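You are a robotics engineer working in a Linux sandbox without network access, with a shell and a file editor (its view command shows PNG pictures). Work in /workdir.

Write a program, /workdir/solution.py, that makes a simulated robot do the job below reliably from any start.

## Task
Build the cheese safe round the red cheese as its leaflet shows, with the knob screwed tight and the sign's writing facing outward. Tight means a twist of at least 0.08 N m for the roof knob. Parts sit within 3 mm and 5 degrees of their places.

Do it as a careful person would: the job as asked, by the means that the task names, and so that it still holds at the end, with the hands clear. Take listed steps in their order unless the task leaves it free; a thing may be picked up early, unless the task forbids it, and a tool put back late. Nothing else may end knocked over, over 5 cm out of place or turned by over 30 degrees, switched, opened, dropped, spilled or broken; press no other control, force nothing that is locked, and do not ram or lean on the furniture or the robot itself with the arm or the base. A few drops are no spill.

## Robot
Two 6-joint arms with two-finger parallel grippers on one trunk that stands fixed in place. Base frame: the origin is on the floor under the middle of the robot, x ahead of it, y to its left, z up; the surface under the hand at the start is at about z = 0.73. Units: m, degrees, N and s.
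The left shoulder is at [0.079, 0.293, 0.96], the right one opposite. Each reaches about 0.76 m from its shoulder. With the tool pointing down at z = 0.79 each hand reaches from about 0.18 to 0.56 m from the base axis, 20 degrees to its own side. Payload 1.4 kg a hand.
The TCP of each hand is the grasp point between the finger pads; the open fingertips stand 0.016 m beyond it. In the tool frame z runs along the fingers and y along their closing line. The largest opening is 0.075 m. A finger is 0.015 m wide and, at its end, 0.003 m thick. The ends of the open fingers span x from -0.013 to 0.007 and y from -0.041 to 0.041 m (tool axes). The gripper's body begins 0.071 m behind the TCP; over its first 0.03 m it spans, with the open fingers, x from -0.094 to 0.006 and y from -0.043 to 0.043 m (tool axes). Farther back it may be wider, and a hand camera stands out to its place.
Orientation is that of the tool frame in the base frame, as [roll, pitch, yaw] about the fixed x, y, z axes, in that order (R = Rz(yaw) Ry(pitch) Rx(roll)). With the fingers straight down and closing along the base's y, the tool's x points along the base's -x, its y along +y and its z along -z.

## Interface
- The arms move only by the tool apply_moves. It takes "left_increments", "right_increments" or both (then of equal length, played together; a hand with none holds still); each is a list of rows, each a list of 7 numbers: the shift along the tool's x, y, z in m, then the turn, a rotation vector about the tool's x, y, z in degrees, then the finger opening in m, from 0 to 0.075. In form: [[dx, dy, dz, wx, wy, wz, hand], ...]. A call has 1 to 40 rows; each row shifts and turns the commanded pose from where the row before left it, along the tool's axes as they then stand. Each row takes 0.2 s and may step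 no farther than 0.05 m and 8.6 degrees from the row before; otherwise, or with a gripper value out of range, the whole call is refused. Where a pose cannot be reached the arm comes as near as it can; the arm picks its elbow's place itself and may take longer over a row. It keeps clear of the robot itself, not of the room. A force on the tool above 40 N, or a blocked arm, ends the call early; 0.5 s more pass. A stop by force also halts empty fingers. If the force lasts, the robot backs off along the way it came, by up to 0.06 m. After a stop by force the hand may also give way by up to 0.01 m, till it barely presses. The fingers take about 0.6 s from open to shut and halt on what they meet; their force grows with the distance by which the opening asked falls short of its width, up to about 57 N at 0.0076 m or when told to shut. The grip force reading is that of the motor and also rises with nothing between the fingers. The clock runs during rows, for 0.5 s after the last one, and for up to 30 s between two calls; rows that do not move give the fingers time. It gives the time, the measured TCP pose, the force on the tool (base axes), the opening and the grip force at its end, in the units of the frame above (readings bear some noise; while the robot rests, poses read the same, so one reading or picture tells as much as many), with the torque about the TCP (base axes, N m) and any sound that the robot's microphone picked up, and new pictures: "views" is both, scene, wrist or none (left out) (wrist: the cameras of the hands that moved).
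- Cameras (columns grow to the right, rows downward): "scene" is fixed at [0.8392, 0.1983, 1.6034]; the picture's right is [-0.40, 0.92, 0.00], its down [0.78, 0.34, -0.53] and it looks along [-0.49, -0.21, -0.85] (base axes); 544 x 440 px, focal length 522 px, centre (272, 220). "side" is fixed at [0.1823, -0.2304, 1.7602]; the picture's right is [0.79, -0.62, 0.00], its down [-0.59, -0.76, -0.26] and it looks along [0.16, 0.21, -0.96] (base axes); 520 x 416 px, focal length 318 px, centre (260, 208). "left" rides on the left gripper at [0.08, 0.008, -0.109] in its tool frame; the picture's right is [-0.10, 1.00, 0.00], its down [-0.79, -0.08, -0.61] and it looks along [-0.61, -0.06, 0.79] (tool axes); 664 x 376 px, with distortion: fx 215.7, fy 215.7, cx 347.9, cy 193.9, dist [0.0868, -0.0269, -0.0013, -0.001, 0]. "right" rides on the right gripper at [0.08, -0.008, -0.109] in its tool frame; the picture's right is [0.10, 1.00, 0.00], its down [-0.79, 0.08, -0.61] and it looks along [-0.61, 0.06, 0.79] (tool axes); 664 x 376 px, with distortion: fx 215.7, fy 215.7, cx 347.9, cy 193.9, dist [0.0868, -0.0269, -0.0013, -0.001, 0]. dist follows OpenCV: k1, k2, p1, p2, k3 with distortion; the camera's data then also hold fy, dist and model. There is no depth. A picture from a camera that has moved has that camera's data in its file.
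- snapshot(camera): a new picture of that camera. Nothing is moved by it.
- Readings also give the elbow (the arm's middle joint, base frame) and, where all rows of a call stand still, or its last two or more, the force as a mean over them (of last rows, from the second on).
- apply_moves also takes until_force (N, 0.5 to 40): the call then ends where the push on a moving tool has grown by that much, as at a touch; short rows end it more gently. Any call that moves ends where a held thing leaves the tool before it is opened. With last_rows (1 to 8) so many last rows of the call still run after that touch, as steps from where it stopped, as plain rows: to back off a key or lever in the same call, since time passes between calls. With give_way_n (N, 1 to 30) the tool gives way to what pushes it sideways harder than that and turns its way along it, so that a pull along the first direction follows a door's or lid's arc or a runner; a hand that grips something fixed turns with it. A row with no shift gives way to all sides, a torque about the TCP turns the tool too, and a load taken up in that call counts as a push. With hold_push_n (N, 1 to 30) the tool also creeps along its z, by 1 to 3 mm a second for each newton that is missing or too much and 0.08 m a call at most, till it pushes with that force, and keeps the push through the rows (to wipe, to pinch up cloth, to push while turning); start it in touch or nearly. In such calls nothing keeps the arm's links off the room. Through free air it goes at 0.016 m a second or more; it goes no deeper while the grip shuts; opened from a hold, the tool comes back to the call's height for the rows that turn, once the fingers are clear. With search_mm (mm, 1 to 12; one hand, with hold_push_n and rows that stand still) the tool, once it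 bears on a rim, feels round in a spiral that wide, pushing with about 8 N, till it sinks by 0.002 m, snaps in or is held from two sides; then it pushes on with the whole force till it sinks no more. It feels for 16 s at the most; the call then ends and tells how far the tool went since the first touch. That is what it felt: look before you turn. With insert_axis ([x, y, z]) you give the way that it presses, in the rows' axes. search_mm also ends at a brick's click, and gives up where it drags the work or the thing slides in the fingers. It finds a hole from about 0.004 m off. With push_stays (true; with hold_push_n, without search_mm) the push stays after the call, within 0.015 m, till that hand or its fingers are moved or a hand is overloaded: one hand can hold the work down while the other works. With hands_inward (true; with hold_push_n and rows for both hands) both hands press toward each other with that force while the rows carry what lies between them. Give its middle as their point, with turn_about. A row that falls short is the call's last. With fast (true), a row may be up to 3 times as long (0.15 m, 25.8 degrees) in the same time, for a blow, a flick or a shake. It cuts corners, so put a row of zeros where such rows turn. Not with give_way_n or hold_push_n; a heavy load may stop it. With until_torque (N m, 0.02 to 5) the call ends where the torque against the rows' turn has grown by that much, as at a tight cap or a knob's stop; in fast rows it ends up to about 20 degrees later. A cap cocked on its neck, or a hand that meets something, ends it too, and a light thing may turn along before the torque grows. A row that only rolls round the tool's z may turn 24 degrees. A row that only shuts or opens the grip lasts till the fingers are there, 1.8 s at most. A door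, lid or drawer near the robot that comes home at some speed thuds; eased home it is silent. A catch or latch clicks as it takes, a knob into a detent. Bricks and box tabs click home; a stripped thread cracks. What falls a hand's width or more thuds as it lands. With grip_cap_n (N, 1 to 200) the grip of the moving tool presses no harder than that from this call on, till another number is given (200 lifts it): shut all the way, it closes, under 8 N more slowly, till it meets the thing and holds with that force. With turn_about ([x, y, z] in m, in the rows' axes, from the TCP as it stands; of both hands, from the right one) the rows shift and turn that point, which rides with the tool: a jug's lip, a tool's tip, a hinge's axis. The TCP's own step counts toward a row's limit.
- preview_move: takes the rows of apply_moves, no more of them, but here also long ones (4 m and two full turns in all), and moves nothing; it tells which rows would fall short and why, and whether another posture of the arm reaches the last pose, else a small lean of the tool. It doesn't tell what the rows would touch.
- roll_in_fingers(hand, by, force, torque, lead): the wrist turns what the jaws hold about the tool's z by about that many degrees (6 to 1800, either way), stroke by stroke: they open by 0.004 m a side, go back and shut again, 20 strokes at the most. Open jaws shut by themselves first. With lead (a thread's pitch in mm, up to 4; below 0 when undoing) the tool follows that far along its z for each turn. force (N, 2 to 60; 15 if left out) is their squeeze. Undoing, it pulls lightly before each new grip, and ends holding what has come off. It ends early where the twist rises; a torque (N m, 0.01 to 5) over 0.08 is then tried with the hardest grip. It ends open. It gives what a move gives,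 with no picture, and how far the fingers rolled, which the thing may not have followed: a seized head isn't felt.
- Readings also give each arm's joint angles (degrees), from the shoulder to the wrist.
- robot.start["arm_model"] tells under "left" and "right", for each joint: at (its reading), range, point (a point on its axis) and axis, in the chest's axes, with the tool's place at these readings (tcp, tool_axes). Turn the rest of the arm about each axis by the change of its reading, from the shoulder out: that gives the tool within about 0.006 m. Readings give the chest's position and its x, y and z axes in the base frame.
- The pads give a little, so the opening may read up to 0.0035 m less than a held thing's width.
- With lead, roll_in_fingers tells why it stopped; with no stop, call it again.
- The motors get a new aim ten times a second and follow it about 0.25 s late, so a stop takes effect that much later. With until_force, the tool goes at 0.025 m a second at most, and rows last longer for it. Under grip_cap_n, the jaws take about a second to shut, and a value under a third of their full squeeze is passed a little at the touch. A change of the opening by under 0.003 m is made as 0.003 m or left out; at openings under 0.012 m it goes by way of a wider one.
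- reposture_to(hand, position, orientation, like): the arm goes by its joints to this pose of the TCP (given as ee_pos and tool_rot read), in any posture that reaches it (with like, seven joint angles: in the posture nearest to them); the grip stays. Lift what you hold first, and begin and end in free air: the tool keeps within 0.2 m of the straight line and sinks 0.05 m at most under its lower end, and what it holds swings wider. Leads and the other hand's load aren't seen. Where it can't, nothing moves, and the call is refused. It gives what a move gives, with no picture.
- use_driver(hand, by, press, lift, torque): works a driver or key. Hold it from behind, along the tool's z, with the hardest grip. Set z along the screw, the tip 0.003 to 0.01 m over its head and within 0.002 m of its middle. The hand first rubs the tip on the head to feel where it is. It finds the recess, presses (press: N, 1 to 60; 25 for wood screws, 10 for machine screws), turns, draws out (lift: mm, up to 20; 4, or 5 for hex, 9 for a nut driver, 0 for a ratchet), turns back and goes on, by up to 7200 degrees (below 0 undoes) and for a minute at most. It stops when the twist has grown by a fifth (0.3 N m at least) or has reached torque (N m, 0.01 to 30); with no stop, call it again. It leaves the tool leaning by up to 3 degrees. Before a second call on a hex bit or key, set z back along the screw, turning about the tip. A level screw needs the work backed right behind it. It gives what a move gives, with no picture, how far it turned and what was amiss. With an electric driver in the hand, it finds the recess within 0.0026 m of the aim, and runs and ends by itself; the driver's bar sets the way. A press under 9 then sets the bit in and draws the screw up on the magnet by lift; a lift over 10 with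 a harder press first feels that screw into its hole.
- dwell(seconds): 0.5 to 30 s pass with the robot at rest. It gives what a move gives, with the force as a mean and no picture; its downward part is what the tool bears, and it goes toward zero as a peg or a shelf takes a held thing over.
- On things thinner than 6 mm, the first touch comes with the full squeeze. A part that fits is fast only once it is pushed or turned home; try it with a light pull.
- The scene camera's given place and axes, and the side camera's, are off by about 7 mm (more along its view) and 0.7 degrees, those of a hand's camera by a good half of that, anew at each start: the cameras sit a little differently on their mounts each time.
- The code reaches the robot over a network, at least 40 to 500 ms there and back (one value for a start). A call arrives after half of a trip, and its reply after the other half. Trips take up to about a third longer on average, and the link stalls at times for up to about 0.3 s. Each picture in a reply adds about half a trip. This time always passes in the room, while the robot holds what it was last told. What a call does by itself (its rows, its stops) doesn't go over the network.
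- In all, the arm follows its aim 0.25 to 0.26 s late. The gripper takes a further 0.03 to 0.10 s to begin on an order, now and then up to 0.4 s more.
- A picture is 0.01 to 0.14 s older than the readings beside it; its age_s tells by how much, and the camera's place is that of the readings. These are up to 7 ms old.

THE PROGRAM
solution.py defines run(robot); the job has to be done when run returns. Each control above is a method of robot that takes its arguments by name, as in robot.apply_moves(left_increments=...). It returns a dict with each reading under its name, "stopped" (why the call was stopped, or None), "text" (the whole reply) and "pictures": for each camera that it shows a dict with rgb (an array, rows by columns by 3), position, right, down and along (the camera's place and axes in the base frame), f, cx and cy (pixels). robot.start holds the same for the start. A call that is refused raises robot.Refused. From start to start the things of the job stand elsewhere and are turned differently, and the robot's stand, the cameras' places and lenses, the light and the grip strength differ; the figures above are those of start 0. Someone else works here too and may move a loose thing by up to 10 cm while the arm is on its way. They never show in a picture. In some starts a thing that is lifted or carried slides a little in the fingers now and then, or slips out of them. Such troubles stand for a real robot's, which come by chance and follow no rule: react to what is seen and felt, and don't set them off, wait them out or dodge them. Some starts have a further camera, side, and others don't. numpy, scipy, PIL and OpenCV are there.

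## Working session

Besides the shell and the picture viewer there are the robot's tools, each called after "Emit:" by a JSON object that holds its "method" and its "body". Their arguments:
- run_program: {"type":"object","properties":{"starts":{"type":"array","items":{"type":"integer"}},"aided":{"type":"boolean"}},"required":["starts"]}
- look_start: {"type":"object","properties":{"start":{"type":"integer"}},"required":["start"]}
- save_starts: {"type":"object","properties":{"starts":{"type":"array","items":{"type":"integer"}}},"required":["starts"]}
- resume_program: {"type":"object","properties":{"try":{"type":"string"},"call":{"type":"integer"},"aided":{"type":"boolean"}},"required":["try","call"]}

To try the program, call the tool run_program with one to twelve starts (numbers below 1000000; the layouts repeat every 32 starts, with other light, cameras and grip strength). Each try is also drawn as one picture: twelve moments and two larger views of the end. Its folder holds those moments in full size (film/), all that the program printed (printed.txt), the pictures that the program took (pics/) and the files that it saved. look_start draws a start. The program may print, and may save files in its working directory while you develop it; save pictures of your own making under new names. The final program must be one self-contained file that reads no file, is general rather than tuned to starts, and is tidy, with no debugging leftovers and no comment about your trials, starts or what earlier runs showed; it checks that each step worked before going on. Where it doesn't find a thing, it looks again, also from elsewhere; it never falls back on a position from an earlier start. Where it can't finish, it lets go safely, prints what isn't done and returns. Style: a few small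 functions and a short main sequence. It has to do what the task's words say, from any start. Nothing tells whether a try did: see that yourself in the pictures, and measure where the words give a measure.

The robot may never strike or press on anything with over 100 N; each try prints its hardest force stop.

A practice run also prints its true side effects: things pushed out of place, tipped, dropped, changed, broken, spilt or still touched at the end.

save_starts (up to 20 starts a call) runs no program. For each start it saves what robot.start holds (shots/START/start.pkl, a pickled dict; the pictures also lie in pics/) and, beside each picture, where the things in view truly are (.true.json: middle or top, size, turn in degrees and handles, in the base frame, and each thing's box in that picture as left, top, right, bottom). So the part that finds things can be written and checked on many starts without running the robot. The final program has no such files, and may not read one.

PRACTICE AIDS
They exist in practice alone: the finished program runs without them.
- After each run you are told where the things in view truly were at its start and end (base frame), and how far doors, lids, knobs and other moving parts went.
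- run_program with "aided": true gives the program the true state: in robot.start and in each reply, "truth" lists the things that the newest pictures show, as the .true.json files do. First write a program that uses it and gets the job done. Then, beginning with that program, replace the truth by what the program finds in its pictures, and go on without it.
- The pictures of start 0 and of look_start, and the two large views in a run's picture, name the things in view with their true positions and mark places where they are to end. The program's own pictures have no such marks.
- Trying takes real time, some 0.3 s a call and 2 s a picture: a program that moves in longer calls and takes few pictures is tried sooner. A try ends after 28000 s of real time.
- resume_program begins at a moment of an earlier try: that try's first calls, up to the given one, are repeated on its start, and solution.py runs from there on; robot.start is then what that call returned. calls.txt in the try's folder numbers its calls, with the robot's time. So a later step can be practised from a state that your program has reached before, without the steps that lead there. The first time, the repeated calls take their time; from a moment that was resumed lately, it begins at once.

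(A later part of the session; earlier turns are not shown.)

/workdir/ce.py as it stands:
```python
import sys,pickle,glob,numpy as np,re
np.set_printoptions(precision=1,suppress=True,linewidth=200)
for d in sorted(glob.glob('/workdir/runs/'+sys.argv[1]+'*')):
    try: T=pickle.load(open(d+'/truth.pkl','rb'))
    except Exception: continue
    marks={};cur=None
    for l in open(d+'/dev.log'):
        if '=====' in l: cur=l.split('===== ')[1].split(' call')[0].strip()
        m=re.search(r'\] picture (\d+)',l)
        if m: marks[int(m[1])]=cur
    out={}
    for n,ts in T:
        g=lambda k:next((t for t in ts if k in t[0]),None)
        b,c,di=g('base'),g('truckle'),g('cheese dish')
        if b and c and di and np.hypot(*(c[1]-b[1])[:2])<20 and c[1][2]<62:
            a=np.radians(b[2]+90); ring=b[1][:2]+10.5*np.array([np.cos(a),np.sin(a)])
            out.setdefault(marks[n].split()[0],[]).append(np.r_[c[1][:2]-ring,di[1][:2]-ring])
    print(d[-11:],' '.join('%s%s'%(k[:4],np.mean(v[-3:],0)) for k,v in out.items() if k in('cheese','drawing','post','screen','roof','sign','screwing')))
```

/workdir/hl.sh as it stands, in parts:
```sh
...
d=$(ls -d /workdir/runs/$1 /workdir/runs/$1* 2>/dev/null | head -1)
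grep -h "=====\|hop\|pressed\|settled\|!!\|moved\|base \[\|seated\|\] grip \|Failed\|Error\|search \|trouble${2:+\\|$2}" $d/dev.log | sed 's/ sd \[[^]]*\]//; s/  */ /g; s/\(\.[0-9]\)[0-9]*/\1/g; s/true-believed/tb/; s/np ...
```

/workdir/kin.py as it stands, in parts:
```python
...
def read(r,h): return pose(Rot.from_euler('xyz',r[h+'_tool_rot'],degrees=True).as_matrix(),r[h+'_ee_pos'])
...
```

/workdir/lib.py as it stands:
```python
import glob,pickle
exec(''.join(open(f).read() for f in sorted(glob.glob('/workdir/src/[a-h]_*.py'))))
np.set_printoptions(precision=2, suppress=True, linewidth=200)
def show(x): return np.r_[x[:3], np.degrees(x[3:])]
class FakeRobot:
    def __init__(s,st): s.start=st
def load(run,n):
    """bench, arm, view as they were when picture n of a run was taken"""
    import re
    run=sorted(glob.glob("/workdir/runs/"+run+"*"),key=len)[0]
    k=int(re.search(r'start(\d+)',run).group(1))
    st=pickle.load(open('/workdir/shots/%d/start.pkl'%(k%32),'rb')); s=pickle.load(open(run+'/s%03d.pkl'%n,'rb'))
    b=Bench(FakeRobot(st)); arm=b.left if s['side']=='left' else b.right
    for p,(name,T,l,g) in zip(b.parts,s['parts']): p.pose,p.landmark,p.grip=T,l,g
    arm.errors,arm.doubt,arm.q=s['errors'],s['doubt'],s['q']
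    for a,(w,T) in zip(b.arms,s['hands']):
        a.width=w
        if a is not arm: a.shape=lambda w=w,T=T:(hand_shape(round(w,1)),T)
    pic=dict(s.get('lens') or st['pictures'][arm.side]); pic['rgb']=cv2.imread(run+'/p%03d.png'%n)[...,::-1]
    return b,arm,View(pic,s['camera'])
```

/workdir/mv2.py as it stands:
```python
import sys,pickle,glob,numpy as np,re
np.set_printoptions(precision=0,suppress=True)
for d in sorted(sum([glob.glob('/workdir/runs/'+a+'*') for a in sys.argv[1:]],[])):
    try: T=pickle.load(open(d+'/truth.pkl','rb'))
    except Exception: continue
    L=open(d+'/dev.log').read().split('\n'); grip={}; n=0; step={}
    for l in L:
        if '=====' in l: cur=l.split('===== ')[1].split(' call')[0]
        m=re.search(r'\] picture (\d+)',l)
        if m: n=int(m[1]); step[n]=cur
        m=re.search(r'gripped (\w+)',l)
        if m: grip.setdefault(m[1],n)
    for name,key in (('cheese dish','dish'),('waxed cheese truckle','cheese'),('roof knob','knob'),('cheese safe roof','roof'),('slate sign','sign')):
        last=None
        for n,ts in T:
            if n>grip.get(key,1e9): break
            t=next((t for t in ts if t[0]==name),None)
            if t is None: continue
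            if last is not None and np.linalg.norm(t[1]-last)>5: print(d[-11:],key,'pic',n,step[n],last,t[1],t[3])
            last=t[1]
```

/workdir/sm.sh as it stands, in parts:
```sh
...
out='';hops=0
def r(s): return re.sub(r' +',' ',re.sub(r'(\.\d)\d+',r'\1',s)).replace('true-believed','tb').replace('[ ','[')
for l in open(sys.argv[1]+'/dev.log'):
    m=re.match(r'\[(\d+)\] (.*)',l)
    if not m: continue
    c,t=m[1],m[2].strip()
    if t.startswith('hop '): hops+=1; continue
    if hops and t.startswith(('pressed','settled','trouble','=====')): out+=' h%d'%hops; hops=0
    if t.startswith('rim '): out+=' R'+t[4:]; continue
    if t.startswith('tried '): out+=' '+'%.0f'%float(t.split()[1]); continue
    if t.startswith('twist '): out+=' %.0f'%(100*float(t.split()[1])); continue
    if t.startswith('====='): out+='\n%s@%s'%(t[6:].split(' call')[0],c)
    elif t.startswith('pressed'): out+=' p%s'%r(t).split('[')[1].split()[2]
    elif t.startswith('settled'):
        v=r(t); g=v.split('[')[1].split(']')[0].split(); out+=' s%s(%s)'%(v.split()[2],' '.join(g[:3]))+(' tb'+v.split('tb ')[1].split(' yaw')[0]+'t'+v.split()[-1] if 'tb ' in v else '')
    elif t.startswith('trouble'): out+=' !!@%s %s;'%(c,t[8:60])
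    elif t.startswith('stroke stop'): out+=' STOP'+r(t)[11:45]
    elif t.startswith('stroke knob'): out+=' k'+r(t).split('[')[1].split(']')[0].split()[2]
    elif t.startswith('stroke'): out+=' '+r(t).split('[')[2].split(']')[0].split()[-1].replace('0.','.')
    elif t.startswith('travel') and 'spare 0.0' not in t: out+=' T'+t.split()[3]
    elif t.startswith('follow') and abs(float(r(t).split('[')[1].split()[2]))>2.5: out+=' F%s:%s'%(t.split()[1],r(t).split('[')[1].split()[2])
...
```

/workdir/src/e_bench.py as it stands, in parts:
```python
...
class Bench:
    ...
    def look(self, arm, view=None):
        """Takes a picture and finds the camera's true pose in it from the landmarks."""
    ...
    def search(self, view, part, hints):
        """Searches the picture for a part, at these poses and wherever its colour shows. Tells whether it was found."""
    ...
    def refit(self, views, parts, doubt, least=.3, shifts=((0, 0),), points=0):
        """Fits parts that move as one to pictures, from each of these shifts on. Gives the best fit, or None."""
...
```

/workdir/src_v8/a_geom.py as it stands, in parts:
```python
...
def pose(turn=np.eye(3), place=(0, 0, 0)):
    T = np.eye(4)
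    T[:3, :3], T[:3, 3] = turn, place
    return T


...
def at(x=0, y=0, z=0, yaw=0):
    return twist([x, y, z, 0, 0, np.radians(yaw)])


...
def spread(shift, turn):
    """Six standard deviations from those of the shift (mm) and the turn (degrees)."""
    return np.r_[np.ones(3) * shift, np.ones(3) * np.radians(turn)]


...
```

Emit:
{"method": "run_program", "body": {"starts": [38,40,43,46,47,49,50,52,57,59,61,62], "aided": true}}

```text
start 38: the program ran to its end; ended at 1421 s after 689 calls; force stops 0; side effects: none; picture: runs/033_start38/film.png
truly, at the start (base frame, m): corner post middle [0.555, 0.285, 0.802], turned -90.0 degrees; corner post middle [0.555, 0.227, 0.802], turned 0.0 degrees; corner post middle [0.555, 0.169, 0.802], turned -90.0 degrees; corner post middle [0.555, 0.111, 0.802], turned -180.0 degrees; fly screen middle [0.315, 0.23, 0.79], turned -90.0 degrees; fly screen middle [0.361, 0.23, 0.79], turned -90.0 degrees; fly screen middle [0.407, 0.23, 0.79], turned -90.0 degrees; fly screen middle [0.453, 0.23, 0.79], turned -90.0 degrees; cheese dish middle [0.34, -0.175, 0.75], turned -90.0 degrees; waxed cheese truckle middle [0.382, -0.329, 0.761], turned 148.0 degrees; cheese safe roof middle [0.515, -0.24, 0.763], turned -90.0 degrees; slate sign middle [0.31, 0.095, 0.765], turned -90.0 degrees; roof knob middle [0.325, 0.004, 0.755], turned 82.0 degrees; cheese safe base middle [0.474, -0.022, 0.754], turned -90.0 degrees; green work board middle [0.44, -0.01, 0.745], turned -90.0 degrees
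truly, at the end (base frame, m): corner post middle [0.509, 0.082, 0.808], turned -180.0 degrees; corner post middle [0.384, -0.041, 0.808], turned 0.0 degrees; corner post middle [0.385, 0.083, 0.808], turned -90.0 degrees; corner post middle [0.508, -0.042, 0.808], turned 90.0 degrees; fly screen middle [0.384, 0.022, 0.811], turned -91.0 degrees; fly screen middle [0.447, 0.083, 0.811], turned -1.0 degrees; fly screen middle [0.445, -0.041, 0.811], turned -1.0 degrees; fly screen middle [0.508, 0.02, 0.811], turned -91.0 degrees; cheese dish middle [0.447, 0.02, 0.774], turned -98.0 degrees; waxed cheese truckle middle [0.447, 0.021, 0.789], turned 115.0 degrees; cheese safe roof middle [0.446, 0.021, 0.871], turned -91.0 degrees; slate sign middle [0.357, 0.02, 0.771], turned -90.0 degrees; roof knob middle [0.446, 0.021, 0.886], turned 161.0 degrees; cheese safe base middle [0.436, 0.021, 0.754], turned -90.0 degrees; green work board middle [0.44, -0.01, 0.745], turned -90.0 degrees
Trouble: the knob is not where it was.

start 40: the program ran to its end; ended at 1445 s after 732 calls; force stops 0; side effects: none; picture: runs/033_start40/film.png
truly, at the start (base frame, m): corner post middle [0.605, 0.285, 0.802], turned -90.0 degrees; corner post middle [0.605, 0.227, 0.802], turned 0.0 degrees; corner post middle [0.605, 0.169, 0.802], turned -90.0 degrees; corner post middle [0.605, 0.111, 0.802], turned 180.0 degrees; fly screen middle [0.365, 0.23, 0.79], turned -90.0 degrees; fly screen middle [0.411, 0.23, 0.79], turned -90.0 degrees; fly screen middle [0.457, 0.23, 0.79], turned -90.0 degrees; fly screen middle [0.503, 0.23, 0.79], turned -90.0 degrees; cheese dish middle [0.377, -0.093, 0.75], turned -178.0 degrees; waxed cheese truckle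 middle [0.351, -0.365, 0.756], turned 151.0 degrees; cheese safe roof middle [0.565, -0.24, 0.763], turned -90.0 degrees; slate sign middle [0.36, 0.095, 0.765], turned -90.0 degrees; roof knob middle [0.313, 0.275, 0.745], turned -79.0 degrees; cheese safe base middle [0.524, -0.022, 0.754], turned -90.0 degrees; green work board middle [0.49, -0.01, 0.745], turned -90.0 degrees
truly, at the end (base frame, m): corner post middle [0.535, 0.11, 0.808], turned 180.0 degrees; corner post middle [0.409, -0.012, 0.808], turned 0.0 degrees; corner post middle [0.411, 0.112, 0.808], turned -90.0 degrees; corner post middle [0.533, -0.014, 0.808], turned 90.0 degrees; fly screen middle [0.41, 0.051, 0.811], turned -91.0 degrees; fly screen middle [0.473, 0.111, 0.811], turned -1.0 degrees; fly screen middle [0.471, -0.013, 0.811], turned -1.0 degrees; fly screen middle [0.534, 0.048, 0.811], turned -91.0 degrees; cheese dish middle [0.474, 0.048, 0.774], turned 180.0 degrees; waxed cheese truckle middle [0.473, 0.047, 0.789], turned 155.0 degrees; cheese safe roof middle [0.473, 0.049, 0.871], turned -91.0 degrees; slate sign middle [0.384, 0.05, 0.771], turned -90.0 degrees; roof knob middle [0.473, 0.049, 0.886], turned -80.0 degrees; cheese safe base middle [0.462, 0.049, 0.754], turned -90.0 degrees; green work board middle [0.49, -0.01, 0.745], turned -90.0 degrees

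start 43: the program ran to its end; ended at 1446 s after 676 calls; force stops 0; side effects: none; picture: runs/033_start43/film.png
truly, at the start (base frame, m): corner post middle [0.605, 0.235, 0.802], turned -90.0 degrees; corner post middle [0.605, 0.177, 0.802], turned 0.0 degrees; corner post middle [0.605, 0.119, 0.802], turned -90.0 degrees; corner post middle [0.605, 0.061, 0.802], turned 180.0 degrees; fly screen middle [0.365, 0.18, 0.79], turned -90.0 degrees; fly screen middle [0.411, 0.18, 0.79], turned -90.0 degrees; fly screen middle [0.457, 0.18, 0.79], turned -90.0 degrees; fly screen middle [0.503, 0.18, 0.79], turned -90.0 degrees; cheese dish middle [0.378, -0.238, 0.75], turned -4.0 degrees; waxed cheese truckle middle [0.411, -0.422, 0.751], turned 4.0 degrees; cheese safe roof middle [0.565, -0.29, 0.763], turned -90.0 degrees; slate sign middle [0.36, 0.045, 0.765], turned -90.0 degrees; roof knob middle [0.397, 0.092, 0.755], turned -170.0 degrees; cheese safe base middle [0.524, -0.072, 0.754], turned -90.0 degrees; green work board middle [0.49, -0.06, 0.745], turned -90.0 degrees
truly, at the end (base frame, m): corner post middle [0.534, 0.063, 0.808], turned 180.0 degrees; corner post middle [0.408, -0.059, 0.808], turned -1.0 degrees; corner post middle [0.41, 0.065, 0.808], turned -90.0 degrees; corner post middle [0.532, -0.061, 0.808], turned 90.0 degrees; fly screen middle [0.409, 0.004, 0.811], turned -92.0 degrees; fly screen middle [0.473, 0.064, 0.811], turned -1.0 degrees; fly screen middle [0.47, -0.06, 0.811], turned -1.0 degrees; fly screen middle [0.533, 0.0, 0.811], turned -91.0 degrees; cheese dish middle [0.472, 0.001, 0.774], turned -10.0 degrees; waxed cheese truckle middle [0.471, 0.001, 0.789], turned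 3.0 degrees; cheese safe roof middle [0.471, 0.002, 0.871], turned -92.0 degrees; slate sign middle [0.383, 0.002, 0.771], turned -91.0 degrees; roof knob middle [0.471, 0.002, 0.886], turned -146.0 degrees; cheese safe base middle [0.461, 0.002, 0.754], turned -91.0 degrees; green work board middle [0.49, -0.06, 0.745], turned -90.0 degrees

start 46: the program ran to its end; ended at 1316 s after 638 calls; force stops 0; side effects: none; picture: runs/033_start46/film.png
truly, at the start (base frame, m): corner post middle [0.605, 0.285, 0.802], turned -90.0 degrees; corner post middle [0.605, 0.227, 0.802], turned 0.0 degrees; corner post middle [0.605, 0.169, 0.802], turned -90.0 degrees; corner post middle [0.605, 0.111, 0.802], turned 180.0 degrees; fly screen middle [0.365, 0.23, 0.79], turned -90.0 degrees; fly screen middle [0.411, 0.23, 0.79], turned -90.0 degrees; fly screen middle [0.457, 0.23, 0.79], turned -90.0 degrees; fly screen middle [0.503, 0.23, 0.79], turned -90.0 degrees; cheese dish middle [0.404, -0.179, 0.75], turned 149.0 degrees; waxed cheese truckle middle [0.397, -0.365, 0.756], turned -150.0 degrees; cheese safe roof middle [0.565, -0.24, 0.763], turned -90.0 degrees; slate sign middle [0.36, 0.095, 0.765], turned -90.0 degrees; roof knob middle [0.314, 0.012, 0.745], turned -122.0 degrees; cheese safe base middle [0.524, -0.022, 0.754], turned -90.0 degrees; green work board middle [0.49, -0.01, 0.745], turned -90.0 degrees
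truly, at the end (base frame, m): corner post middle [0.534, 0.113, 0.808], turned -180.0 degrees; corner post middle [0.409, -0.011, 0.808], turned 0.0 degrees; corner post middle [0.41, 0.113, 0.808], turned -90.0 degrees; corner post middle [0.533, -0.011, 0.808], turned 90.0 degrees; fly screen middle [0.409, 0.052, 0.811], turned -91.0 degrees; fly screen middle [0.472, 0.113, 0.811], turned -1.0 degrees; fly screen middle [0.47, -0.011, 0.811], turned -1.0 degrees; fly screen middle [0.533, 0.05, 0.811], turned -91.0 degrees; cheese dish middle [0.472, 0.05, 0.774], turned 175.0 degrees; waxed cheese truckle middle [0.47, 0.05, 0.789], turned -155.0 degrees; cheese safe roof middle [0.471, 0.051, 0.871], turned -91.0 degrees; slate sign middle [0.383, 0.05, 0.771], turned -90.0 degrees; roof knob middle [0.471, 0.051, 0.886], turned -128.0 degrees; cheese safe base middle [0.461, 0.051, 0.754], turned -90.0 degrees; green work board middle [0.49, -0.01, 0.745], turned -90.0 degrees; cheese safe leaflet middle [0.793, -0.081, 0.863], turned -93.0 degrees

start 47: the program ran to its end; ended at 1642 s after 709 calls; force stops 0; side effects: none; picture: runs/033_start47/film.png
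truly, at the start (base frame, m): corner post middle [0.605, 0.235, 0.802], turned -90.0 degrees; corner post middle [0.605, 0.177, 0.802], turned 0.0 degrees; corner post middle [0.605, 0.119, 0.802], turned -90.0 degrees; corner post middle [0.605, 0.061, 0.802], turned -180.0 degrees; fly screen middle [0.365, 0.18, 0.79], turned -90.0 degrees; fly screen middle [0.411, 0.18, 0.79], turned -90.0 degrees; fly screen middle [0.457, 0.18, 0.79], turned -90.0 degrees; fly screen middle [0.503, 0.18, 0.79], turned -90.0 degrees; cheese dish middle [0.39, -0.225, 0.75], turned -90.0 degrees; waxed cheese truckle middle [0.354, -0.36, 0.761], turned -64.0 degrees; cheese safe roof middle [0.565, -0.29, 0.763], turned -90.0 degrees; slate sign middle [0.36, 0.045, 0.765], turned -90.0 degrees; roof knob middle [0.337, -0.016, 0.755], turned -33.0 degrees; cheese safe base middle [0.524, -0.072, 0.754], turned -90.0 degrees; green work board middle [0.49, -0.06, 0.745], turned -90.0 degrees
truly, at the end (base frame, m): corner post middle [0.534, 0.062, 0.808], turned 180.0 degrees; corner post middle [0.408, -0.061, 0.808], turned 0.0 degrees; corner post middle [0.41, 0.063, 0.808], turned -90.0 degrees; corner post middle [0.532, -0.062, 0.808], turned 90.0 degrees; fly screen middle [0.409, 0.002, 0.811], turned -91.0 degrees; fly screen middle [0.472, 0.063, 0.811], turned -1.0 degrees; fly screen middle [0.47, -0.061, 0.811], turned -1.0 degrees; fly screen middle [0.533, -0.001, 0.811], turned -91.0 degrees; cheese dish middle [0.472, 0.0, 0.774], turned -98.0 degrees; waxed cheese truckle middle [0.471, 0.001, 0.789], turned -59.0 degrees; cheese safe roof middle [0.471, 0.001, 0.871], turned -91.0 degrees; slate sign middle [0.383, 0.001, 0.771], turned -90.0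 degrees; roof knob middle [0.471, 0.001, 0.886], turned -5.0 degrees; cheese safe base middle [0.461, 0.001, 0.754], turned -90.0 degrees; green work board middle [0.49, -0.06, 0.745], turned -90.0 degrees
Trouble: stopped in row 5 (left hand): the held thing left the tool; the commanded pose is now the measured one.

start 49: the program ran to its end; ended at 1450 s after 675 calls; force stops 0; side effects: none; picture: runs/033_start49/film.png
truly, at the start (base frame, m): corner post middle [0.605, 0.335, 0.802], turned -90.0 degrees; corner post middle [0.605, 0.277, 0.802], turned 0.0 degrees; corner post middle [0.605, 0.219, 0.802], turned -90.0 degrees; corner post middle [0.605, 0.161, 0.802], turned -180.0 degrees; fly screen middle [0.365, 0.28, 0.79], turned -90.0 degrees; fly screen middle [0.411, 0.28, 0.79], turned -90.0 degrees; fly screen middle [0.457, 0.28, 0.79], turned -90.0 degrees; fly screen middle [0.503, 0.28, 0.79], turned -90.0 degrees; cheese dish middle [0.411, -0.142, 0.75], turned 107.0 degrees; waxed cheese truckle middle [0.38, -0.323, 0.751], turned 162.0 degrees; cheese safe roof middle [0.565, -0.19, 0.763], turned -90.0 degrees; slate sign middle [0.36, 0.145, 0.765], turned -90.0 degrees; roof knob middle [0.332, -0.015, 0.755], turned -122.0 degrees; green work board middle [0.49, 0.04, 0.745], turned -90.0 degrees; cheese safe base middle [0.524, 0.028, 0.754], turned -90.0 degrees
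truly, at the end (base frame, m): corner post middle [0.534, 0.163, 0.808], turned -180.0 degrees; corner post middle [0.41, 0.039, 0.808], turned 1.0 degrees; corner post middle [0.41, 0.163, 0.808], turned -90.0 degrees; corner post middle [0.534, 0.039, 0.808], turned 91.0 degrees; fly screen middle [0.41, 0.101, 0.811], turned -91.0 degrees; fly screen middle [0.472, 0.163, 0.811], turned -1.0 degrees; fly screen middle [0.471, 0.039, 0.811], turned -1.0 degrees; fly screen middle [0.534, 0.1, 0.811], turned -91.0 degrees; cheese dish middle [0.472, 0.1, 0.774], turned 105.0 degrees; waxed cheese truckle middle [0.472, 0.1, 0.789], turned 139.0 degrees; cheese safe roof middle [0.472, 0.101, 0.871], turned -91.0 degrees; slate sign middle [0.383, 0.099, 0.771], turned -90.0 degrees; roof knob middle [0.472, 0.101, 0.886], turned -61.0 degrees; cheese safe base middle [0.461, 0.101, 0.754], turned -90.0 degrees; green work board middle [0.49, 0.04, 0.745], turned -90.0 degrees
Trouble: the cheese is not seated.

start 50: the program ran to its end; ended at 1563 s after 667 calls; force stops 0; side effects: none; picture: runs/033_start50/film.png
truly, at the start (base frame, m): corner post middle [0.555, 0.285, 0.802], turned -90.0 degrees; corner post middle [0.555, 0.227, 0.802], turned 0.0 degrees; corner post middle [0.555, 0.169, 0.802], turned -90.0 degrees; corner post middle [0.555, 0.111, 0.802], turned -180.0 degrees; fly screen middle [0.315, 0.23, 0.79], turned -90.0 degrees; fly screen middle [0.361, 0.23, 0.79], turned -90.0 degrees; fly screen middle [0.407, 0.23, 0.79], turned -90.0 degrees; fly screen middle [0.453, 0.23, 0.79], turned -90.0 degrees; cheese dish middle [0.34, -0.175, 0.75], turned -90.0 degrees; waxed cheese truckle middle [0.384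, -0.271, 0.761], turned 9.0 degrees; cheese safe roof middle [0.515, -0.24, 0.763], turned -90.0 degrees; slate sign middle [0.31, 0.095, 0.765], turned -90.0 degrees; roof knob middle [0.316, -0.088, 0.755], turned 119.0 degrees; green work board middle [0.44, -0.01, 0.745], turned -90.0 degrees; cheese safe base middle [0.474, -0.022, 0.754], turned -90.0 degrees
truly, at the end (base frame, m): corner post middle [0.51, 0.082, 0.808], turned -180.0 degrees; corner post middle [0.386, -0.042, 0.808], turned 0.0 degrees; corner post middle [0.386, 0.082, 0.808], turned -90.0 degrees; corner post middle [0.51, -0.042, 0.808], turned 90.0 degrees; fly screen middle [0.386, 0.021, 0.811], turned -91.0 degrees; fly screen middle [0.449, 0.082, 0.811], turned -1.0 degrees; fly screen middle [0.447, -0.042, 0.811], turned -1.0 degrees; fly screen middle [0.51, 0.019, 0.811], turned -91.0 degrees; cheese dish middle [0.448, 0.019, 0.774], turned -80.0 degrees; waxed cheese truckle middle [0.447, 0.02, 0.789], turned 5.0 degrees; cheese safe roof middle [0.448, 0.02, 0.871], turned -91.0 degrees; slate sign middle [0.359, 0.02, 0.771], turned -90.0 degrees; roof knob middle [0.448, 0.02, 0.886], turned 146.0 degrees; cheese safe base middle [0.437, 0.02, 0.754], turned -90.0 degrees; green work board middle [0.44, -0.01, 0.745], turned -90.0 degrees

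start 52: the program ran to its end; ended at 1489 s after 644 calls; force stops 0; side effects: none; picture: runs/033_start52/film.png
truly, at the start (base frame, m): corner post middle [0.605, 0.235, 0.802], turned -90.0 degrees; corner post middle [0.605, 0.177, 0.802], turned 0.0 degrees; corner post middle [0.605, 0.119, 0.802], turned -90.0 degrees; corner post middle [0.605, 0.061, 0.802], turned -180.0 degrees; fly screen middle [0.365, 0.18, 0.79], turned -90.0 degrees; fly screen middle [0.411, 0.18, 0.79], turned -90.0 degrees; fly screen middle [0.457, 0.18, 0.79], turned -90.0 degrees; fly screen middle [0.503, 0.18, 0.79], turned -90.0 degrees; cheese dish middle [0.39, -0.225, 0.75], turned -90.0 degrees; waxed cheese truckle middle [0.356, -0.351, 0.761], turned -47.0 degrees; cheese safe roof middle [0.565, -0.29, 0.763], turned -90.0 degrees; slate sign middle [0.36, 0.045, 0.765], turned -90.0 degrees; roof knob middle [0.356, -0.113, 0.755], turned 28.0 degrees; cheese safe base middle [0.524, -0.072, 0.754], turned -90.0 degrees; green work board middle [0.49, -0.06, 0.745], turned -90.0 degrees
truly, at the end (base frame, m): corner post middle [0.535, 0.06, 0.808], turned -180.0 degrees; corner post middle [0.409, -0.062, 0.808], turned -1.0 degrees; corner post middle [0.411, 0.062, 0.808], turned -90.0 degrees; corner post middle [0.533, -0.064, 0.808], turned 90.0 degrees; fly screen middle [0.41, 0.0, 0.811], turned -91.0 degrees; fly screen middle [0.473, 0.061, 0.811], turned -1.0 degrees; fly screen middle [0.471, -0.063, 0.811], turned -1.0 degrees; fly screen middle [0.534, -0.003, 0.811], turned -91.0 degrees; cheese dish middle [0.473, -0.002, 0.774], turned -92.0 degrees; waxed cheese truckle middle [0.472, -0.003, 0.789],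 turned -16.0 degrees; cheese safe roof middle [0.472, -0.001, 0.871], turned -91.0 degrees; slate sign middle [0.384, -0.001, 0.771], turned -90.0 degrees; roof knob middle [0.472, -0.001, 0.886], turned 24.0 degrees; cheese safe base middle [0.462, -0.001, 0.754], turned -90.0 degrees; green work board middle [0.49, -0.06, 0.745], turned -90.0 degrees

start 57: the program ran to its end; ended at 1450 s after 713 calls; force stops 0; side effects: none; picture: runs/033_start57/film.png
truly, at the start (base frame, m): corner post middle [0.605, 0.285, 0.802], turned -90.0 degrees; corner post middle [0.605, 0.227, 0.802], turned 0.0 degrees; corner post middle [0.605, 0.169, 0.802], turned -90.0 degrees; corner post middle [0.605, 0.111, 0.802], turned -180.0 degrees; fly screen middle [0.365, 0.23, 0.79], turned -90.0 degrees; fly screen middle [0.411, 0.23, 0.79], turned -90.0 degrees; fly screen middle [0.457, 0.23, 0.79], turned -90.0 degrees; fly screen middle [0.503, 0.23, 0.79], turned -90.0 degrees; cheese dish middle [0.39, -0.175, 0.75], turned -90.0 degrees; waxed cheese truckle middle [0.408, -0.264, 0.761], turned -115.0 degrees; cheese safe roof middle [0.565, -0.24, 0.763], turned -90.0 degrees; slate sign middle [0.36, 0.095, 0.765], turned -90.0 degrees; roof knob middle [0.343, -0.063, 0.755], turned -68.0 degrees; cheese safe base middle [0.525, -0.022, 0.754], turned -90.0 degrees; green work board middle [0.49, -0.01, 0.745], turned -90.0 degrees
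truly, at the end (base frame, m): corner post middle [0.534, 0.112, 0.808], turned -180.0 degrees; corner post middle [0.409, -0.012, 0.808], turned 0.0 degrees; corner post middle [0.41, 0.112, 0.808], turned -90.0 degrees; corner post middle [0.533, -0.012, 0.808], turned 90.0 degrees; fly screen middle [0.409, 0.051, 0.811], turned -91.0 degrees; fly screen middle [0.472, 0.112, 0.811], turned -1.0 degrees; fly screen middle [0.471, -0.012, 0.811], turned -1.0 degrees; fly screen middle [0.534, 0.049, 0.811], turned -91.0 degrees; cheese dish middle [0.473, 0.049, 0.774], turned -88.0 degrees; waxed cheese truckle middle [0.472, 0.05, 0.789], turned -116.0 degrees; cheese safe roof middle [0.472, 0.05, 0.871], turned -91.0 degrees; slate sign middle [0.383, 0.049, 0.771], turned -90.0 degrees; roof knob middle [0.472, 0.05, 0.886], turned -73.0 degrees; cheese safe base middle [0.461, 0.05, 0.754], turned -90.0 degrees; green work board middle [0.49, -0.01, 0.745], turned -90.0 degrees
Trouble: the fingertip does not go into the socket.
Trouble: the left arm fell short.

start 59: the program ran to its end; ended at 1356 s after 675 calls; force stops 0; side effects: none; picture: runs/033_start59/film.png
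truly, at the start (base frame, m): corner post middle [0.605, 0.235, 0.802], turned -90.0 degrees; corner post middle [0.605, 0.177, 0.802], turned 0.0 degrees; corner post middle [0.605, 0.119, 0.802], turned -90.0 degrees; corner post middle [0.605, 0.061, 0.802], turned -180.0 degrees; fly screen middle [0.365, 0.18, 0.79], turned -90.0 degrees; fly screen middle [0.411, 0.18, 0.79], turned -90.0 degrees; fly screen middle [0.457, 0.18, 0.79], turned -90.0 degrees; fly screen middle [0.503, 0.18, 0.79], turned -90.0 degrees; cheese dish middle [0.39, -0.225, 0.75], turned -90.0 degrees; waxed cheese truckle middle [0.36, -0.4, 0.758], turned 117.0 degrees; cheese safe roof middle [0.565, -0.29, 0.763], turned -90.0 degrees; slate sign middle [0.36, 0.045, 0.765], turned -90.0 degrees; roof knob middle [0.373, -0.124, 0.755], turned 11.0 degrees; cheese safe base middle [0.525, -0.072, 0.754], turned -90.0 degrees; green work board middle [0.49, -0.06, 0.745], turned -90.0 degrees
truly, at the end (base frame, m): corner post middle [0.534, 0.061, 0.808], turned 179.0 degrees; corner post middle [0.408, -0.061, 0.808], turned -1.0 degrees; corner post middle [0.41, 0.063, 0.808], turned -90.0 degrees; corner post middle [0.532, -0.063, 0.808], turned 90.0 degrees; fly screen middle [0.409, 0.001, 0.811], turned -91.0 degrees; fly screen middle [0.473, 0.062, 0.811], turned -2.0 degrees; fly screen middle [0.469, -0.062, 0.811], turned -1.0 degrees; fly screen middle [0.533, -0.002, 0.811], turned -92.0 degrees; cheese dish middle [0.472, -0.002, 0.774], turned -89.0 degrees; waxed cheese truckle middle [0.471, -0.001, 0.789], turned 111.0 degrees; cheese safe roof middle [0.471, 0.0, 0.871], turned -91.0 degrees; slate sign middle [0.382, 0.0, 0.771], turned -90.0 degrees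; roof knob middle [0.471, 0.0, 0.886], turned 44.0 degrees; cheese safe base middle [0.46, 0.0, 0.754], turned -91.0 degrees; green work board middle [0.49, -0.06, 0.745], turned -90.0 degrees; cheese safe leaflet middle [0.796, 0.049, 0.863], turned -81.0 degrees
Trouble: the dish is not where it was.

start 61: the program ran to its end; ended at 1454 s after 678 calls; force stops 0; side effects: none; picture: runs/033_start61/film.png
truly, at the start (base frame, m): corner post middle [0.605, 0.235, 0.802], turned -90.0 degrees; corner post middle [0.605, 0.177, 0.802], turned 0.0 degrees; corner post middle [0.605, 0.119, 0.802], turned -90.0 degrees; corner post middle [0.605, 0.061, 0.802], turned -180.0 degrees; fly screen middle [0.365, 0.18, 0.79], turned -90.0 degrees; fly screen middle [0.411, 0.18, 0.79], turned -90.0 degrees; fly screen middle [0.457, 0.18, 0.79], turned -90.0 degrees; fly screen middle [0.503, 0.18, 0.79], turned -90.0 degrees; cheese dish middle [0.39, -0.225, 0.75], turned -90.0 degrees; waxed cheese truckle middle [0.419, -0.409, 0.756], turned -139.0 degrees; cheese safe roof middle [0.565, -0.29, 0.763], turned -90.0 degrees; slate sign middle [0.36, 0.045, 0.765], turned -90.0 degrees; roof knob middle [0.354, -0.023, 0.755], turned -60.0 degrees; cheese safe base middle [0.525, -0.072, 0.754], turned -90.0 degrees; green work board middle [0.49, -0.06, 0.745], turned -90.0 degrees
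truly, at the end (base frame, m): corner post middle [0.535, 0.061, 0.808], turned 180.0 degrees; corner post middle [0.409, -0.061, 0.808], turned 0.0 degrees; corner post middle [0.411, 0.063, 0.808], turned -91.0 degrees; corner post middle [0.532, -0.063, 0.808], turned 89.0 degrees; fly screen middle [0.41, 0.002, 0.811], turned -91.0 degrees; fly screen middle [0.473, 0.062, 0.811], turned -2.0 degrees; fly screen middle [0.471, -0.062, 0.811], turned -2.0 degrees; fly screen middle [0.534, -0.001, 0.811], turned -92.0 degrees; cheese dish middle [0.471, -0.002, 0.774], turned -93.0 degrees; waxed cheese truckle middle [0.472, -0.002, 0.789], turned -114.0 degrees; cheese safe roof middle [0.471, 0.0, 0.871], turned -92.0 degrees; slate sign middle [0.383, 0.001, 0.771], turned -91.0 degrees; roof knob middle [0.471, 0.0, 0.886], turned -24.0 degrees; cheese safe base middle [0.461, 0.0, 0.754], turned -91.0 degrees; green work board middle [0.49, -0.06, 0.745], turned -90.0 degrees
Trouble: the cheese is not seated.

start 62: the program ran to its end; ended at 1649 s after 740 calls; force stops 0; side effects: none; picture: runs/033_start62/film.png
truly, at the start (base frame, m): corner post middle [0.605, 0.285, 0.802], turned -90.0 degrees; corner post middle [0.605, 0.227, 0.802], turned 0.0 degrees; corner post middle [0.605, 0.169, 0.802], turned -90.0 degrees; corner post middle [0.605, 0.111, 0.802], turned -180.0 degrees; fly screen middle [0.365, 0.23, 0.79], turned -90.0 degrees; fly screen middle [0.411, 0.23, 0.79], turned -90.0 degrees; fly screen middle [0.457, 0.23, 0.79], turned -90.0 degrees; fly screen middle [0.503, 0.23, 0.79], turned -90.0 degrees; cheese dish middle [0.39, -0.175, 0.75], turned -90.0 degrees; waxed cheese truckle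 middle [0.361, -0.373, 0.751], turned 127.0 degrees; cheese safe roof middle [0.565, -0.24, 0.763], turned -90.0 degrees; slate sign middle [0.36, 0.095, 0.765], turned -90.0 degrees; roof knob middle [0.36, 0.028, 0.755], turned -111.0 degrees; green work board middle [0.49, -0.01, 0.745], turned -90.0 degrees; cheese safe base middle [0.525, -0.022, 0.754], turned -90.0 degrees
truly, at the end (base frame, m): corner post middle [0.534, 0.112, 0.808], turned -180.0 degrees; corner post middle [0.409, -0.011, 0.808], turned -1.0 degrees; corner post middle [0.41, 0.113, 0.808], turned -91.0 degrees; corner post middle [0.533, -0.012, 0.808], turned 91.0 degrees; fly screen middle [0.409, 0.051, 0.811], turned -91.0 degrees; fly screen middle [0.472, 0.113, 0.811], turned -1.0 degrees; fly screen middle [0.471, -0.012, 0.811], turned -1.0 degrees; fly screen middle [0.534, 0.05, 0.811], turned -91.0 degrees; cheese dish middle [0.472, 0.049, 0.774], turned -90.0 degrees; waxed cheese truckle middle [0.471, 0.049, 0.789], turned 161.0 degrees; cheese safe roof middle [0.471, 0.05, 0.871], turned -91.0 degrees; slate sign middle [0.383, 0.05, 0.771], turned -90.0 degrees; roof knob middle [0.471, 0.05, 0.886], turned -83.0 degrees; cheese safe base middle [0.461, 0.051, 0.754], turned -90.0 degrees; green work board middle [0.49, -0.01, 0.745], turned -90.0 degrees
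Trouble: the cheese is not seated.
```

```bash
cd /workdir; f() { sed 's/  */ /g; s/\(\.[0-9]\)[0-9]*/\1/g; s/true-believed/tb/; s/ t [0-9.]*$//; s/np.float64//; s/array//' | cut -c1-190; }; ./sm.sh 033_start47 | grep screwing; grep -B7 -A1 "\] trouble" runs/033_start47/dev.log | f; echo; grep "hooked" runs/033_start57/dev.log | f | tr '\n' ';'; echo; grep -B9 -A3 "trouble the left arm fell" runs/033_start57/dev.log | f; ./sm.sh 033_start57 | grep "fell"; python3 mv2.py 033; python3 ce.py 033 | sed 's/  */ /g; s/ .*sign/ /'
```

```text
screwing@486 k18.1 5 5 2 8 9 2 4 8 4 5 9 5 k16.3 6 12 4 4 9 6 9 10 7 6 9 5 k14.3 3 8 1 5 11 1 6 11 4 12 9 3 k12.8 10 7 4 8 9 18 12 !!@635 stopped in row 5 (left hand): the held thing left th; k11.8 35 k12.0 45
[631] left 9 rows tool [-64.7 72.8 163.2 ] lag [-1.0 -0.7 -2.1] F [ 5.3 -7.4 0.9] w 51.9
[632] left 9 rows tool [-62.8 73.5 169.3 ] lag [-0.1 -0.8 1.7] F [-1.1 2.9 0.4] w 51.9
[633] left 3 rows {'grip_cap_n': 25} tool [-63.1 73.8 169.6] lag [-0.4 -0.5 2.0] F [ 4.2 -6.1 2.6] w 30.7
[634] left 8 rows tool [-57.5 71.4 169.2] lag [13.1 -6.5 15.9] F [ 0.8 -1.4 1.6] w 29.0
[634] twist 0.1 29.0
[635] !! apply_moves stopped in row 5 (left hand): the held thing left the tool; the commanded pose is now the measured one []
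[635] !! stopped at [-55.0 65.6 174.7] F [ 1.9 -0.4 1.8]
[635] trouble stopped in row 5 (left hand): the held thing left the tool; the commanded pose is now the measured one
[636] left 3 rows tool [-53.7 63.8 176.6] lag [ 1.3 -1.8 1.9] F [ 0. -0.5 -0.8] w 25.0

[72] hooked 1 [-1.9 0.1 6.4];[73] hooked 2 [-1.9 0.8 6.4];[74] hooked 3 [-2.5 1.4 6.1 ];[75] hooked 4 [-3.2 2.5 5.8 ];[90] hooked 1 [0.2 0.1 1.3];
[635] left 7 rows tool [-62.7 73.7 167.3] lag [0.5 1.2 3.4] F [ 5.4 -3.1 1. ] w 51.5
[636] left 9 rows tool [-63.5 72.9 168.4] lag [-0.2 0.4 4.5] F [-3.9 1.7 -0.7] w 51.5
[637] left 9 rows tool [-64.1 72.7 159.2] lag [-1.3 0.4 -4.9] F [-0.3 0.5 -0.9] w 51.5
[638] left 3 rows {'grip_cap_n': 25} tool [-63.6 72.3 159.6] lag [-0.8 0.0 -4.5] F [-2. 1.7 -0.4] w 30.7
[639] left 5 rows tool [-60.0 73.3 158.9] lag [ 5.4 -0.5 1.8] F [ 2.2 -2.5 2.2] w 30.1
[639] twist 0.3 30.0
[640] left 1 rows tool [-60.2 73.0 159.2] lag [ 2.6 0.8 -4.9] F [-5.6 3.1 0.2] w 30.1
[641] !! apply_moves None ["left hand out of reach, approached as far as the arm can: row 1 (row 1: the arm can't take that pose from this posture; short by 0.0 m and 3.0 degrees)"]
[641] !! stopped at [-59.5 73.6 159.1] F [0.1 0. 0. ]
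[641] trouble the left arm fell short
[642] left 3 rows tool [-59.5 73.7 159.1] lag [0. 0.1 0. ] F [ 0.3 -0.4 -0.4] w 73.0
[643] left 8 rows tool [-62.4 72.6 207.3] lag [-2.7 -1.0 3.2] F [-8.9 5.9 -3. ] w 73.0
[644] left 9 rows tool [-63.2 71.7 203.7 ] lag [-3.6 -1.9 -0.3] F [ 1.2 -0.2 0.2] w 73.0
screwing@481 k18.5 9 9 11 8 2 6 6 10 5 10 11 9 k16.5 9 10 7 11 4 5 8 7 7 9 10 7 k14.7 7 1 10 5 6 8 8 9 6 -1 13 4 k13.2 8 8 7 6 6 18 42 k12.0 38 !!@641 the left arm fell short; k12.2 43 k11.9 39
033_start59 dish pic 10 dish [-145. -153.   20.] [-106. -230.   20.] 0
033_start38 [ 0.5 0. 0.5 -1. ]
033_start40 [ 0.5 -2. 1.5 -1. ]
033_start43 [-0.5 -0.8 0.2 -0.8]
033_start46 [-1.5 -1. 0.5 -1. ]
033_start47 [-0.5 0. 0.5 -1. ]
033_start49 [ 0.5 -1. 0.5 -1. ]
033_start50 [-0.5 0. 0.5 -1. ]
033_start52 [-0.5 -2. 0.5 -1. ]
033_start57 [ 0.5 0. 1.5 -1. ]
033_start59 [ 0.5 -0.8 1.5 -1.8]
033_start61 [ 0.5 -1.8 -0.5 -1.8]
033_start62 [-0.5 -2. 0.5 -2. ]
```

```bash
cd /workdir; for s in 38 40 43 46 47 49 50 52 57 59 61 62; do echo -n "$s: "; ./sm.sh 033_start$s | sed 's/ tb\[[^]]*\]t[0-9]*//g; s/ s0\.[5-9]([^)]*)//g; s/@[0-9]*//; s/ R-\?[012]\.[0-9]//g; s/ F[0-9]*:-\?[234]\.[0-9]//g' | grep -v "^looking\|^making room$\|^clear\|^end\|^drawing\|^writing" | grep -v "^[a-z]*\( [1-4]\)\? -\?[0-3]$" | tr '\n' '|' | sed 's/screwing.* \([0-9]* k1[0-9.]* [0-9]*\)|/screw ..\1|/'; echo; done
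```

```text
38: making room 1|post 2 R4.4 15 -0|knob !!@415 the knob is not where it was; -1|screw ..28 k12.1 34|sign -0 -0|
40: cheese 1 1 1 1 0|screen 1 95 -2|screen 2 95 96 95 94 95 93 -3|screen 3 F90:-9.1 95 -2|roof 6 6 6 6 11 F108:-6.6 5 5 8 8 8 8 0|knob F122:-6.1 -0|screw ..22 k12.2 34|sign -2 s0.4(-0.0 0.4 0.1)|
43: making room 1|post 1 R-4.2 11 -4|screen 3 94 94 95 95 94 -1|screw ..34 k11.6 28|
46: cheese 1 2 1 2 2 2 1|screw ..30 k11.8 21|sign -0 s0.4(0.1 -0.6 0.1)|
47: making room 0|post 1 14 -0|post 2 15 15 15 15 15 -0|screw ..35 k12.0 45|sign -0 s0.4(0.3 -0.4 0.3)|
49: making room 1|cheese 4 1 1 !!@119 the cheese is not seated; 1|post 1 15 -0|screen 1 95 95 -1|screen 3 95 95 95 -1|screw ..43 k12.6 25|sign -0 s0.3(0.3 -0.6 0.2)|
50: making room 0|post 3 F57:5.2 -0|screen 1 95 95 -2|screw ..37 k12.2 45|sign -0 -1|
52: making room 1|screw ..31 k12.3 41|sign -0 s0.3(0.2 -0.2 0.1)|
57: making room 1|post 3 R3.5 -0|screen 1 96 95 95 94 -1|screen 2 96 -2|screw ..43 k11.9 39|sign -0 s0.4(0.1 -1. 0.3)|
59: dish !!@17 the dish is not where it was; -1|making room 1|post 1 R-3.6 14 14 -0|screen 2 95 95 95 -1|screw ..26 k12.0 46|sign -1 s0.4(0.2 -0.7 0.2)|
61: making room 0|cheese 0 !!@116 the cheese is not seated; 0|post 2 F64:-14.4 15 0|roof F121:-6.6 -0|screw ..21 k12.3 33|sign -0 s0.4(0.1 -0.3 0.4)|
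62: making room 1|cheese 1 1 0 !!@113 the cheese is not seated; 1 2 1|post 2 R-3.2 8 R3.5 15 15 14 15 15 -1|post 3 14 -1|screw ..30 k11.4 24|sign -1 s0.3(0.3 -0.5 0.2)|
```

```bash
cd /workdir; export OMP_NUM_THREADS=1; cat > t45.py <<'E'
from lib import *
import lib,sys
lib.log=lambda *a:None
for d in sorted(glob.glob('runs/03[23]*')):
    L=open(d+'/dev.log').read().split('\n')
    i=[i for i,l in enumerate(L) if 'settled sign' in l][-1]; n=int(L[i-1].split()[2])
    b,arm,own=load(d[5:],n); b2,arm2,sv=load(d[5:],n+1); b.look(arm,own); b2.look(arm2,sv); o=[]
    for vs in ([own,sv],[own],[sv]):
        for dz in (0,8):
            b.sign.pose=b.base.pose@at(-89,0,18+dz); f=b.refit(vs,[b.sign],spread(.6,.4),0); o.append('%.2f/%d'%(f.match,f.count))
    print(d[-2:],n,*o)
E
python3 t45.py; awk '/===== roof/,/===== knob/' runs/033_start40/dev.log | grep "follow\|tried\|sink\|press\|grip" | sed 's/  */ /g; s/\(\.[0-9]\)[0-9]*/\1/g; s/true-believed/tb/' | cut -c1-170
```

```text
34 135 0.43/143 0.30/91 0.44/95 0.37/43 0.40/45 0.22/45
37 143 0.58/132 0.42/85 0.64/94 0.49/46 0.40/38 0.35/40
53 157 0.60/138 0.39/95 0.62/90 0.56/42 0.60/45 0.24/53
55 153 0.63/140 0.38/91 0.72/97 0.58/43 0.40/44 0.22/46
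56 138 0.64/139 0.53/154 0.67/94 0.66/102 0.53/42 0.30/51
71 144 0.53/136 0.36/92 0.59/95 0.49/42 0.41/40 0.25/49
80 146 0.43/135 0.39/151 0.49/90 0.50/99 0.31/45 0.19/53
86 156 0.63/82 0.45/87 0.67/35 0.63/45 0.60/45 0.27/44
38 161 0.69/144 0.34/106 0.76/97 0.52/56 0.57/47 0.19/55
40 147 0.46/82 0.36/87 0.50/35 0.47/42 0.44/47 0.27/45
43 148 0.59/135 0.35/86 0.69/93 0.56/43 0.35/46 0.14/43
46 138 0.49/73 0.38/81 0.45/35 0.47/42 0.51/39 0.29/38
47 155 0.47/145 0.35/96 0.46/94 0.45/45 0.44/48 0.30/52
49 153 0.39/145 0.34/160 0.40/95 0.45/109 0.37/48 0.14/52
50 149 0.64/78 0.45/85 0.63/36 0.58/43 0.66/43 0.31/42
52 146 0.34/77 0.30/80 0.48/60 0.41/43 0.27/43 0.18/36
57 153 0.46/141 0.37/90 0.46/94 0.53/46 0.43/47 0.22/45
59 148 0.43/102 0.28/91 0.40/69 0.41/42 0.43/47 0.19/49
61 157 0.45/144 0.37/150 0.49/99 0.43/111 0.38/45 0.20/42
62 157 0.38/81 0.29/86 0.50/60 0.37/45 0.35/45 0.19/40
[420] grip roof right [-4. -2. 30.] lean 25 head 20 20 merit 34
[429] right 3 rows {'grip_cap_n': 200} tool [ 25.6 -219.8 51.5] lag [-0.3 -0.2 -0.2] F [ 1.3 0.7 -0.2] w 4.5 t 810.5
[429] gripped roof 4.5
[432] follow 105 roof m 0.9 [ 0.0 0.1 -0.0 -0.0 -0.0 0.0] tb [-0.3 -0.4 -0.4] yaw -90.0 tilt 2 0.9/280 0.9/279 0.4/283 0.0/283 0.9/280 0.9/279
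[437] follow 106 roof m 0.7 [ 0.0 -0.1 -0.1 0.1 -0.0 0.1] tb [ 0.8 0.1 -0.7] yaw -90.0 tilt 0 0.7/455 0.7/455 0.2/478 0.2/493 0.7/455 0.7/455
[441] sink [ 1.3 0.5 0.4 0.5 -0.4 -0.2 ] level -10 tb [ 0.3 0.3 -6.4] yaw -90.0 tilt 0
[442] press [ 0.1 0.7 -0.4 0.1 0. -0.1]
[442] tried 6.5 tb [ 1.4 0. -7. ] yaw -90.0 tilt 0
[446] sink [ 1.5 0.6 0.4 0.2 -0.5 -0.1 ] level -10 tb [-0.1 -0.6 -6.4] yaw -89.0 tilt 0
[447] press [ 0.6 0.2 -0.5 0.2 -0.4 -0.1]
[447] tried 6.4 tb [ 0.8 -0.2 -6.9] yaw -90.0 tilt 0
[451] sink [ 1.0 1.4 0.9 0.9 -1.0 -0. ] level -10 tb [ 0.5 0.1 -7. ] yaw -90.0 tilt 0
[452] press [ 0.7 1.5 -0.9 0.4 -0.1 0.0]
[452] tried 6.5 tb [ 0.7 -0.1 -6.1] yaw -90.0 tilt 0
[455] sink [-0.3 1.5 1.5 0.0 -0.0 0.0] level -5 tb [ 0.8 -1.3 -7.5] yaw -90.0 tilt 0
[456] press [-0.1 -0.2 -1.4 0.1 0.0 -0.0]
[456] tried 6.5 tb [ 0.5 0.5 -6. ] yaw -90.0 tilt 0
[459] sink [ 0.7 0.9 4.9 0.7 -0.8 0.0] level -5 tb [ 0.1 0.3 -7. ] yaw -89.0 tilt 3
[460] press [ 0.1 0.7 -0.2 0.3 -0.1 -0.1]
[460] tried 11.2 tb [ 0.6 -0.5 -6.7] yaw -89.0 tilt 3
[464] follow 108 roof m 0.7 [-0.1 1.2 -6.6 2.8 -0.2 2. ] tb [ 1. -0.1 -0.5] yaw -88.0 tilt 3 0.7/447 0.7/447 0.5/472 0.4/482 0.7/447 0.7/447
[469] sink [ 3.2 2.4 -1.7 1.0 -1.2 -0.1] level -15 tb [-0.6 -0.5 -0.3] yaw -89.0 tilt 3
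[470] press [ 1.7 1.7 -0.2 0.5 -0.1 -0.2]
[470] tried 4.6 tb [-0.4 -1. -0.1] yaw -89.0 tilt 3
[473] sink [ 0.7 0.8 1.7 0.6 -0.4 -0.0] level -5 tb [ 0.5 -0.9 -0.8] yaw -88.0 tilt 1
[474] press [-1. -0.3 -3.6 0.1 0.5 -0.1]
[474] tried 4.6 tb [ 1. 0.1 -0.1] yaw -89.0 tilt 3
[477] sink [ 1.9 1.4 2.6 0.6 -0.4 -0.0] level -5 tb [-0. -0.4 -0.7] yaw -88.0 tilt 0
[478] press [ 0.0 1.7 -0.6 0.5 -0.2 0.0]
[478] tried 8.5 tb [ 0.7 -1.7 -1. ] yaw -88.0 tilt 0
[481] sink [ 0.9 0.9 2.7 0.5 -0.4 0.1] level -5 tb [ 0.7 -1.6 -0.7] yaw -88.0 tilt 0
[482] press [ 0.5 -0.2 -1.1 0.2 0.0 0.0]
[482] tried 8.0 tb [ 0. -0.4 -0.5] yaw -88.0 tilt 0
[485] sink [ 0.9 0.9 2.6 0.8 -0.6 0.0] level -5 tb [-0.4 -0.7 -1.6] yaw -88.0 tilt 1
[486] press [-0.0 1.4 -0.8 0.4 -0.1 0.0]
[486] tried 8.3 tb [ 0.6 -1.3 -0.8] yaw -88.0 tilt 0
[490] follow 110 roof m 0.7 [ 0.2 -0.4 -0.2 -0.0 -0.5 2.2] tb [ 0.2 0.4 -0.8] yaw -88.0 tilt 0 0.7/455 0.7/455 0.7/454 0.2/492 0.7/456 0.7/456
[493] sink [ 1.2 1.1 1.9 0.4 -0.4 -0.0] level -5 tb [ 0.8 -0.7 0.1] yaw -90.0 tilt 0
[494] press [ 1.1 0.3 -0.7 0.4 -0.2 -0.2]
[494] tried 7.6 tb [0.9 0.1 0.9] yaw -90.0 tilt 0
[498] sink [ 1.0 1.7 -1.7 0.6 -0.5 -0.0] level -10 tb [ 0.4 -1.9 -0.2] yaw -90.0 tilt 2
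[499] press [-0.2 -1.1 -4.4 0. 0.3 -0.2]
[500] press [ 0.1 -0.7 0.1 0.0 0.2 -0.2]
[500] tried 0.1 tb [ 0.1 -0.5 -0.6] yaw -90.0 tilt 0
```

```bash
cd /workdir; python3 - <<'E'
import glob,re,numpy as np
np.set_printoptions(precision=2,suppress=True,linewidth=200)
R={}
for d in sorted(glob.glob('runs/029*')+glob.glob('runs/03[23]*')):
    for l in open(d+'/dev.log'):
        m=re.search(r'settled (\w+) ([\d.]+) \[([^\]]*)\]',l)
        if m: v=np.array(m[3].split(),float); R.setdefault(m[1],[]).append([float(m[2]),np.hypot(*v[:2]),v[2],np.hypot(*v[3:5]),v[5]])
for k,v in R.items(): v=np.array(v); print(k,len(v),'min',v.min(0),'max',v.max(0),'mean',v.mean(0))
E
```

```text
dish 28 min [ 0.83  0.02 -1.    0.36 -0.42] max [0.97 1.87 0.46 1.79 0.42] mean [ 0.92  1.04 -0.48  1.01  0.01]
cheese 39 min [ 0.61  0.31 -0.26  0.08 -0.19] max [0.96 4.83 0.78 1.24 0.14] mean [0.79 1.61 0.01 0.38 0.  ]
post 108 min [ 0.52  0.09 -0.56  0.01 -0.33] max [0.97 1.21 1.22 0.52 0.48] mean [ 0.75  0.41  0.07  0.16 -0.03]
screen 108 min [ 0.66  0.03 -0.7   0.04 -0.72] max [1.   1.28 0.47 0.44 0.51] mean [ 0.88  0.53 -0.1   0.2  -0.02]
roof 27 min [ 0.73  0.22 -0.6   0.02 -0.5 ] max [0.83 2.14 0.64 0.27 0.55] mean [0.79 0.99 0.27 0.14 0.11]
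knob 27 min [ 0.79  0.24 -0.03  0.05 -0.06] max [0.93 1.92 1.57 0.56 0.11] mean [0.84 0.97 0.55 0.25 0.01]
sign 27 min [ 0.36  0.34  0.02  0.01 -0.03] max [0.77 1.02 0.8  0.11 0.14] mean [0.53 0.61 0.31 0.05 0.03]
```

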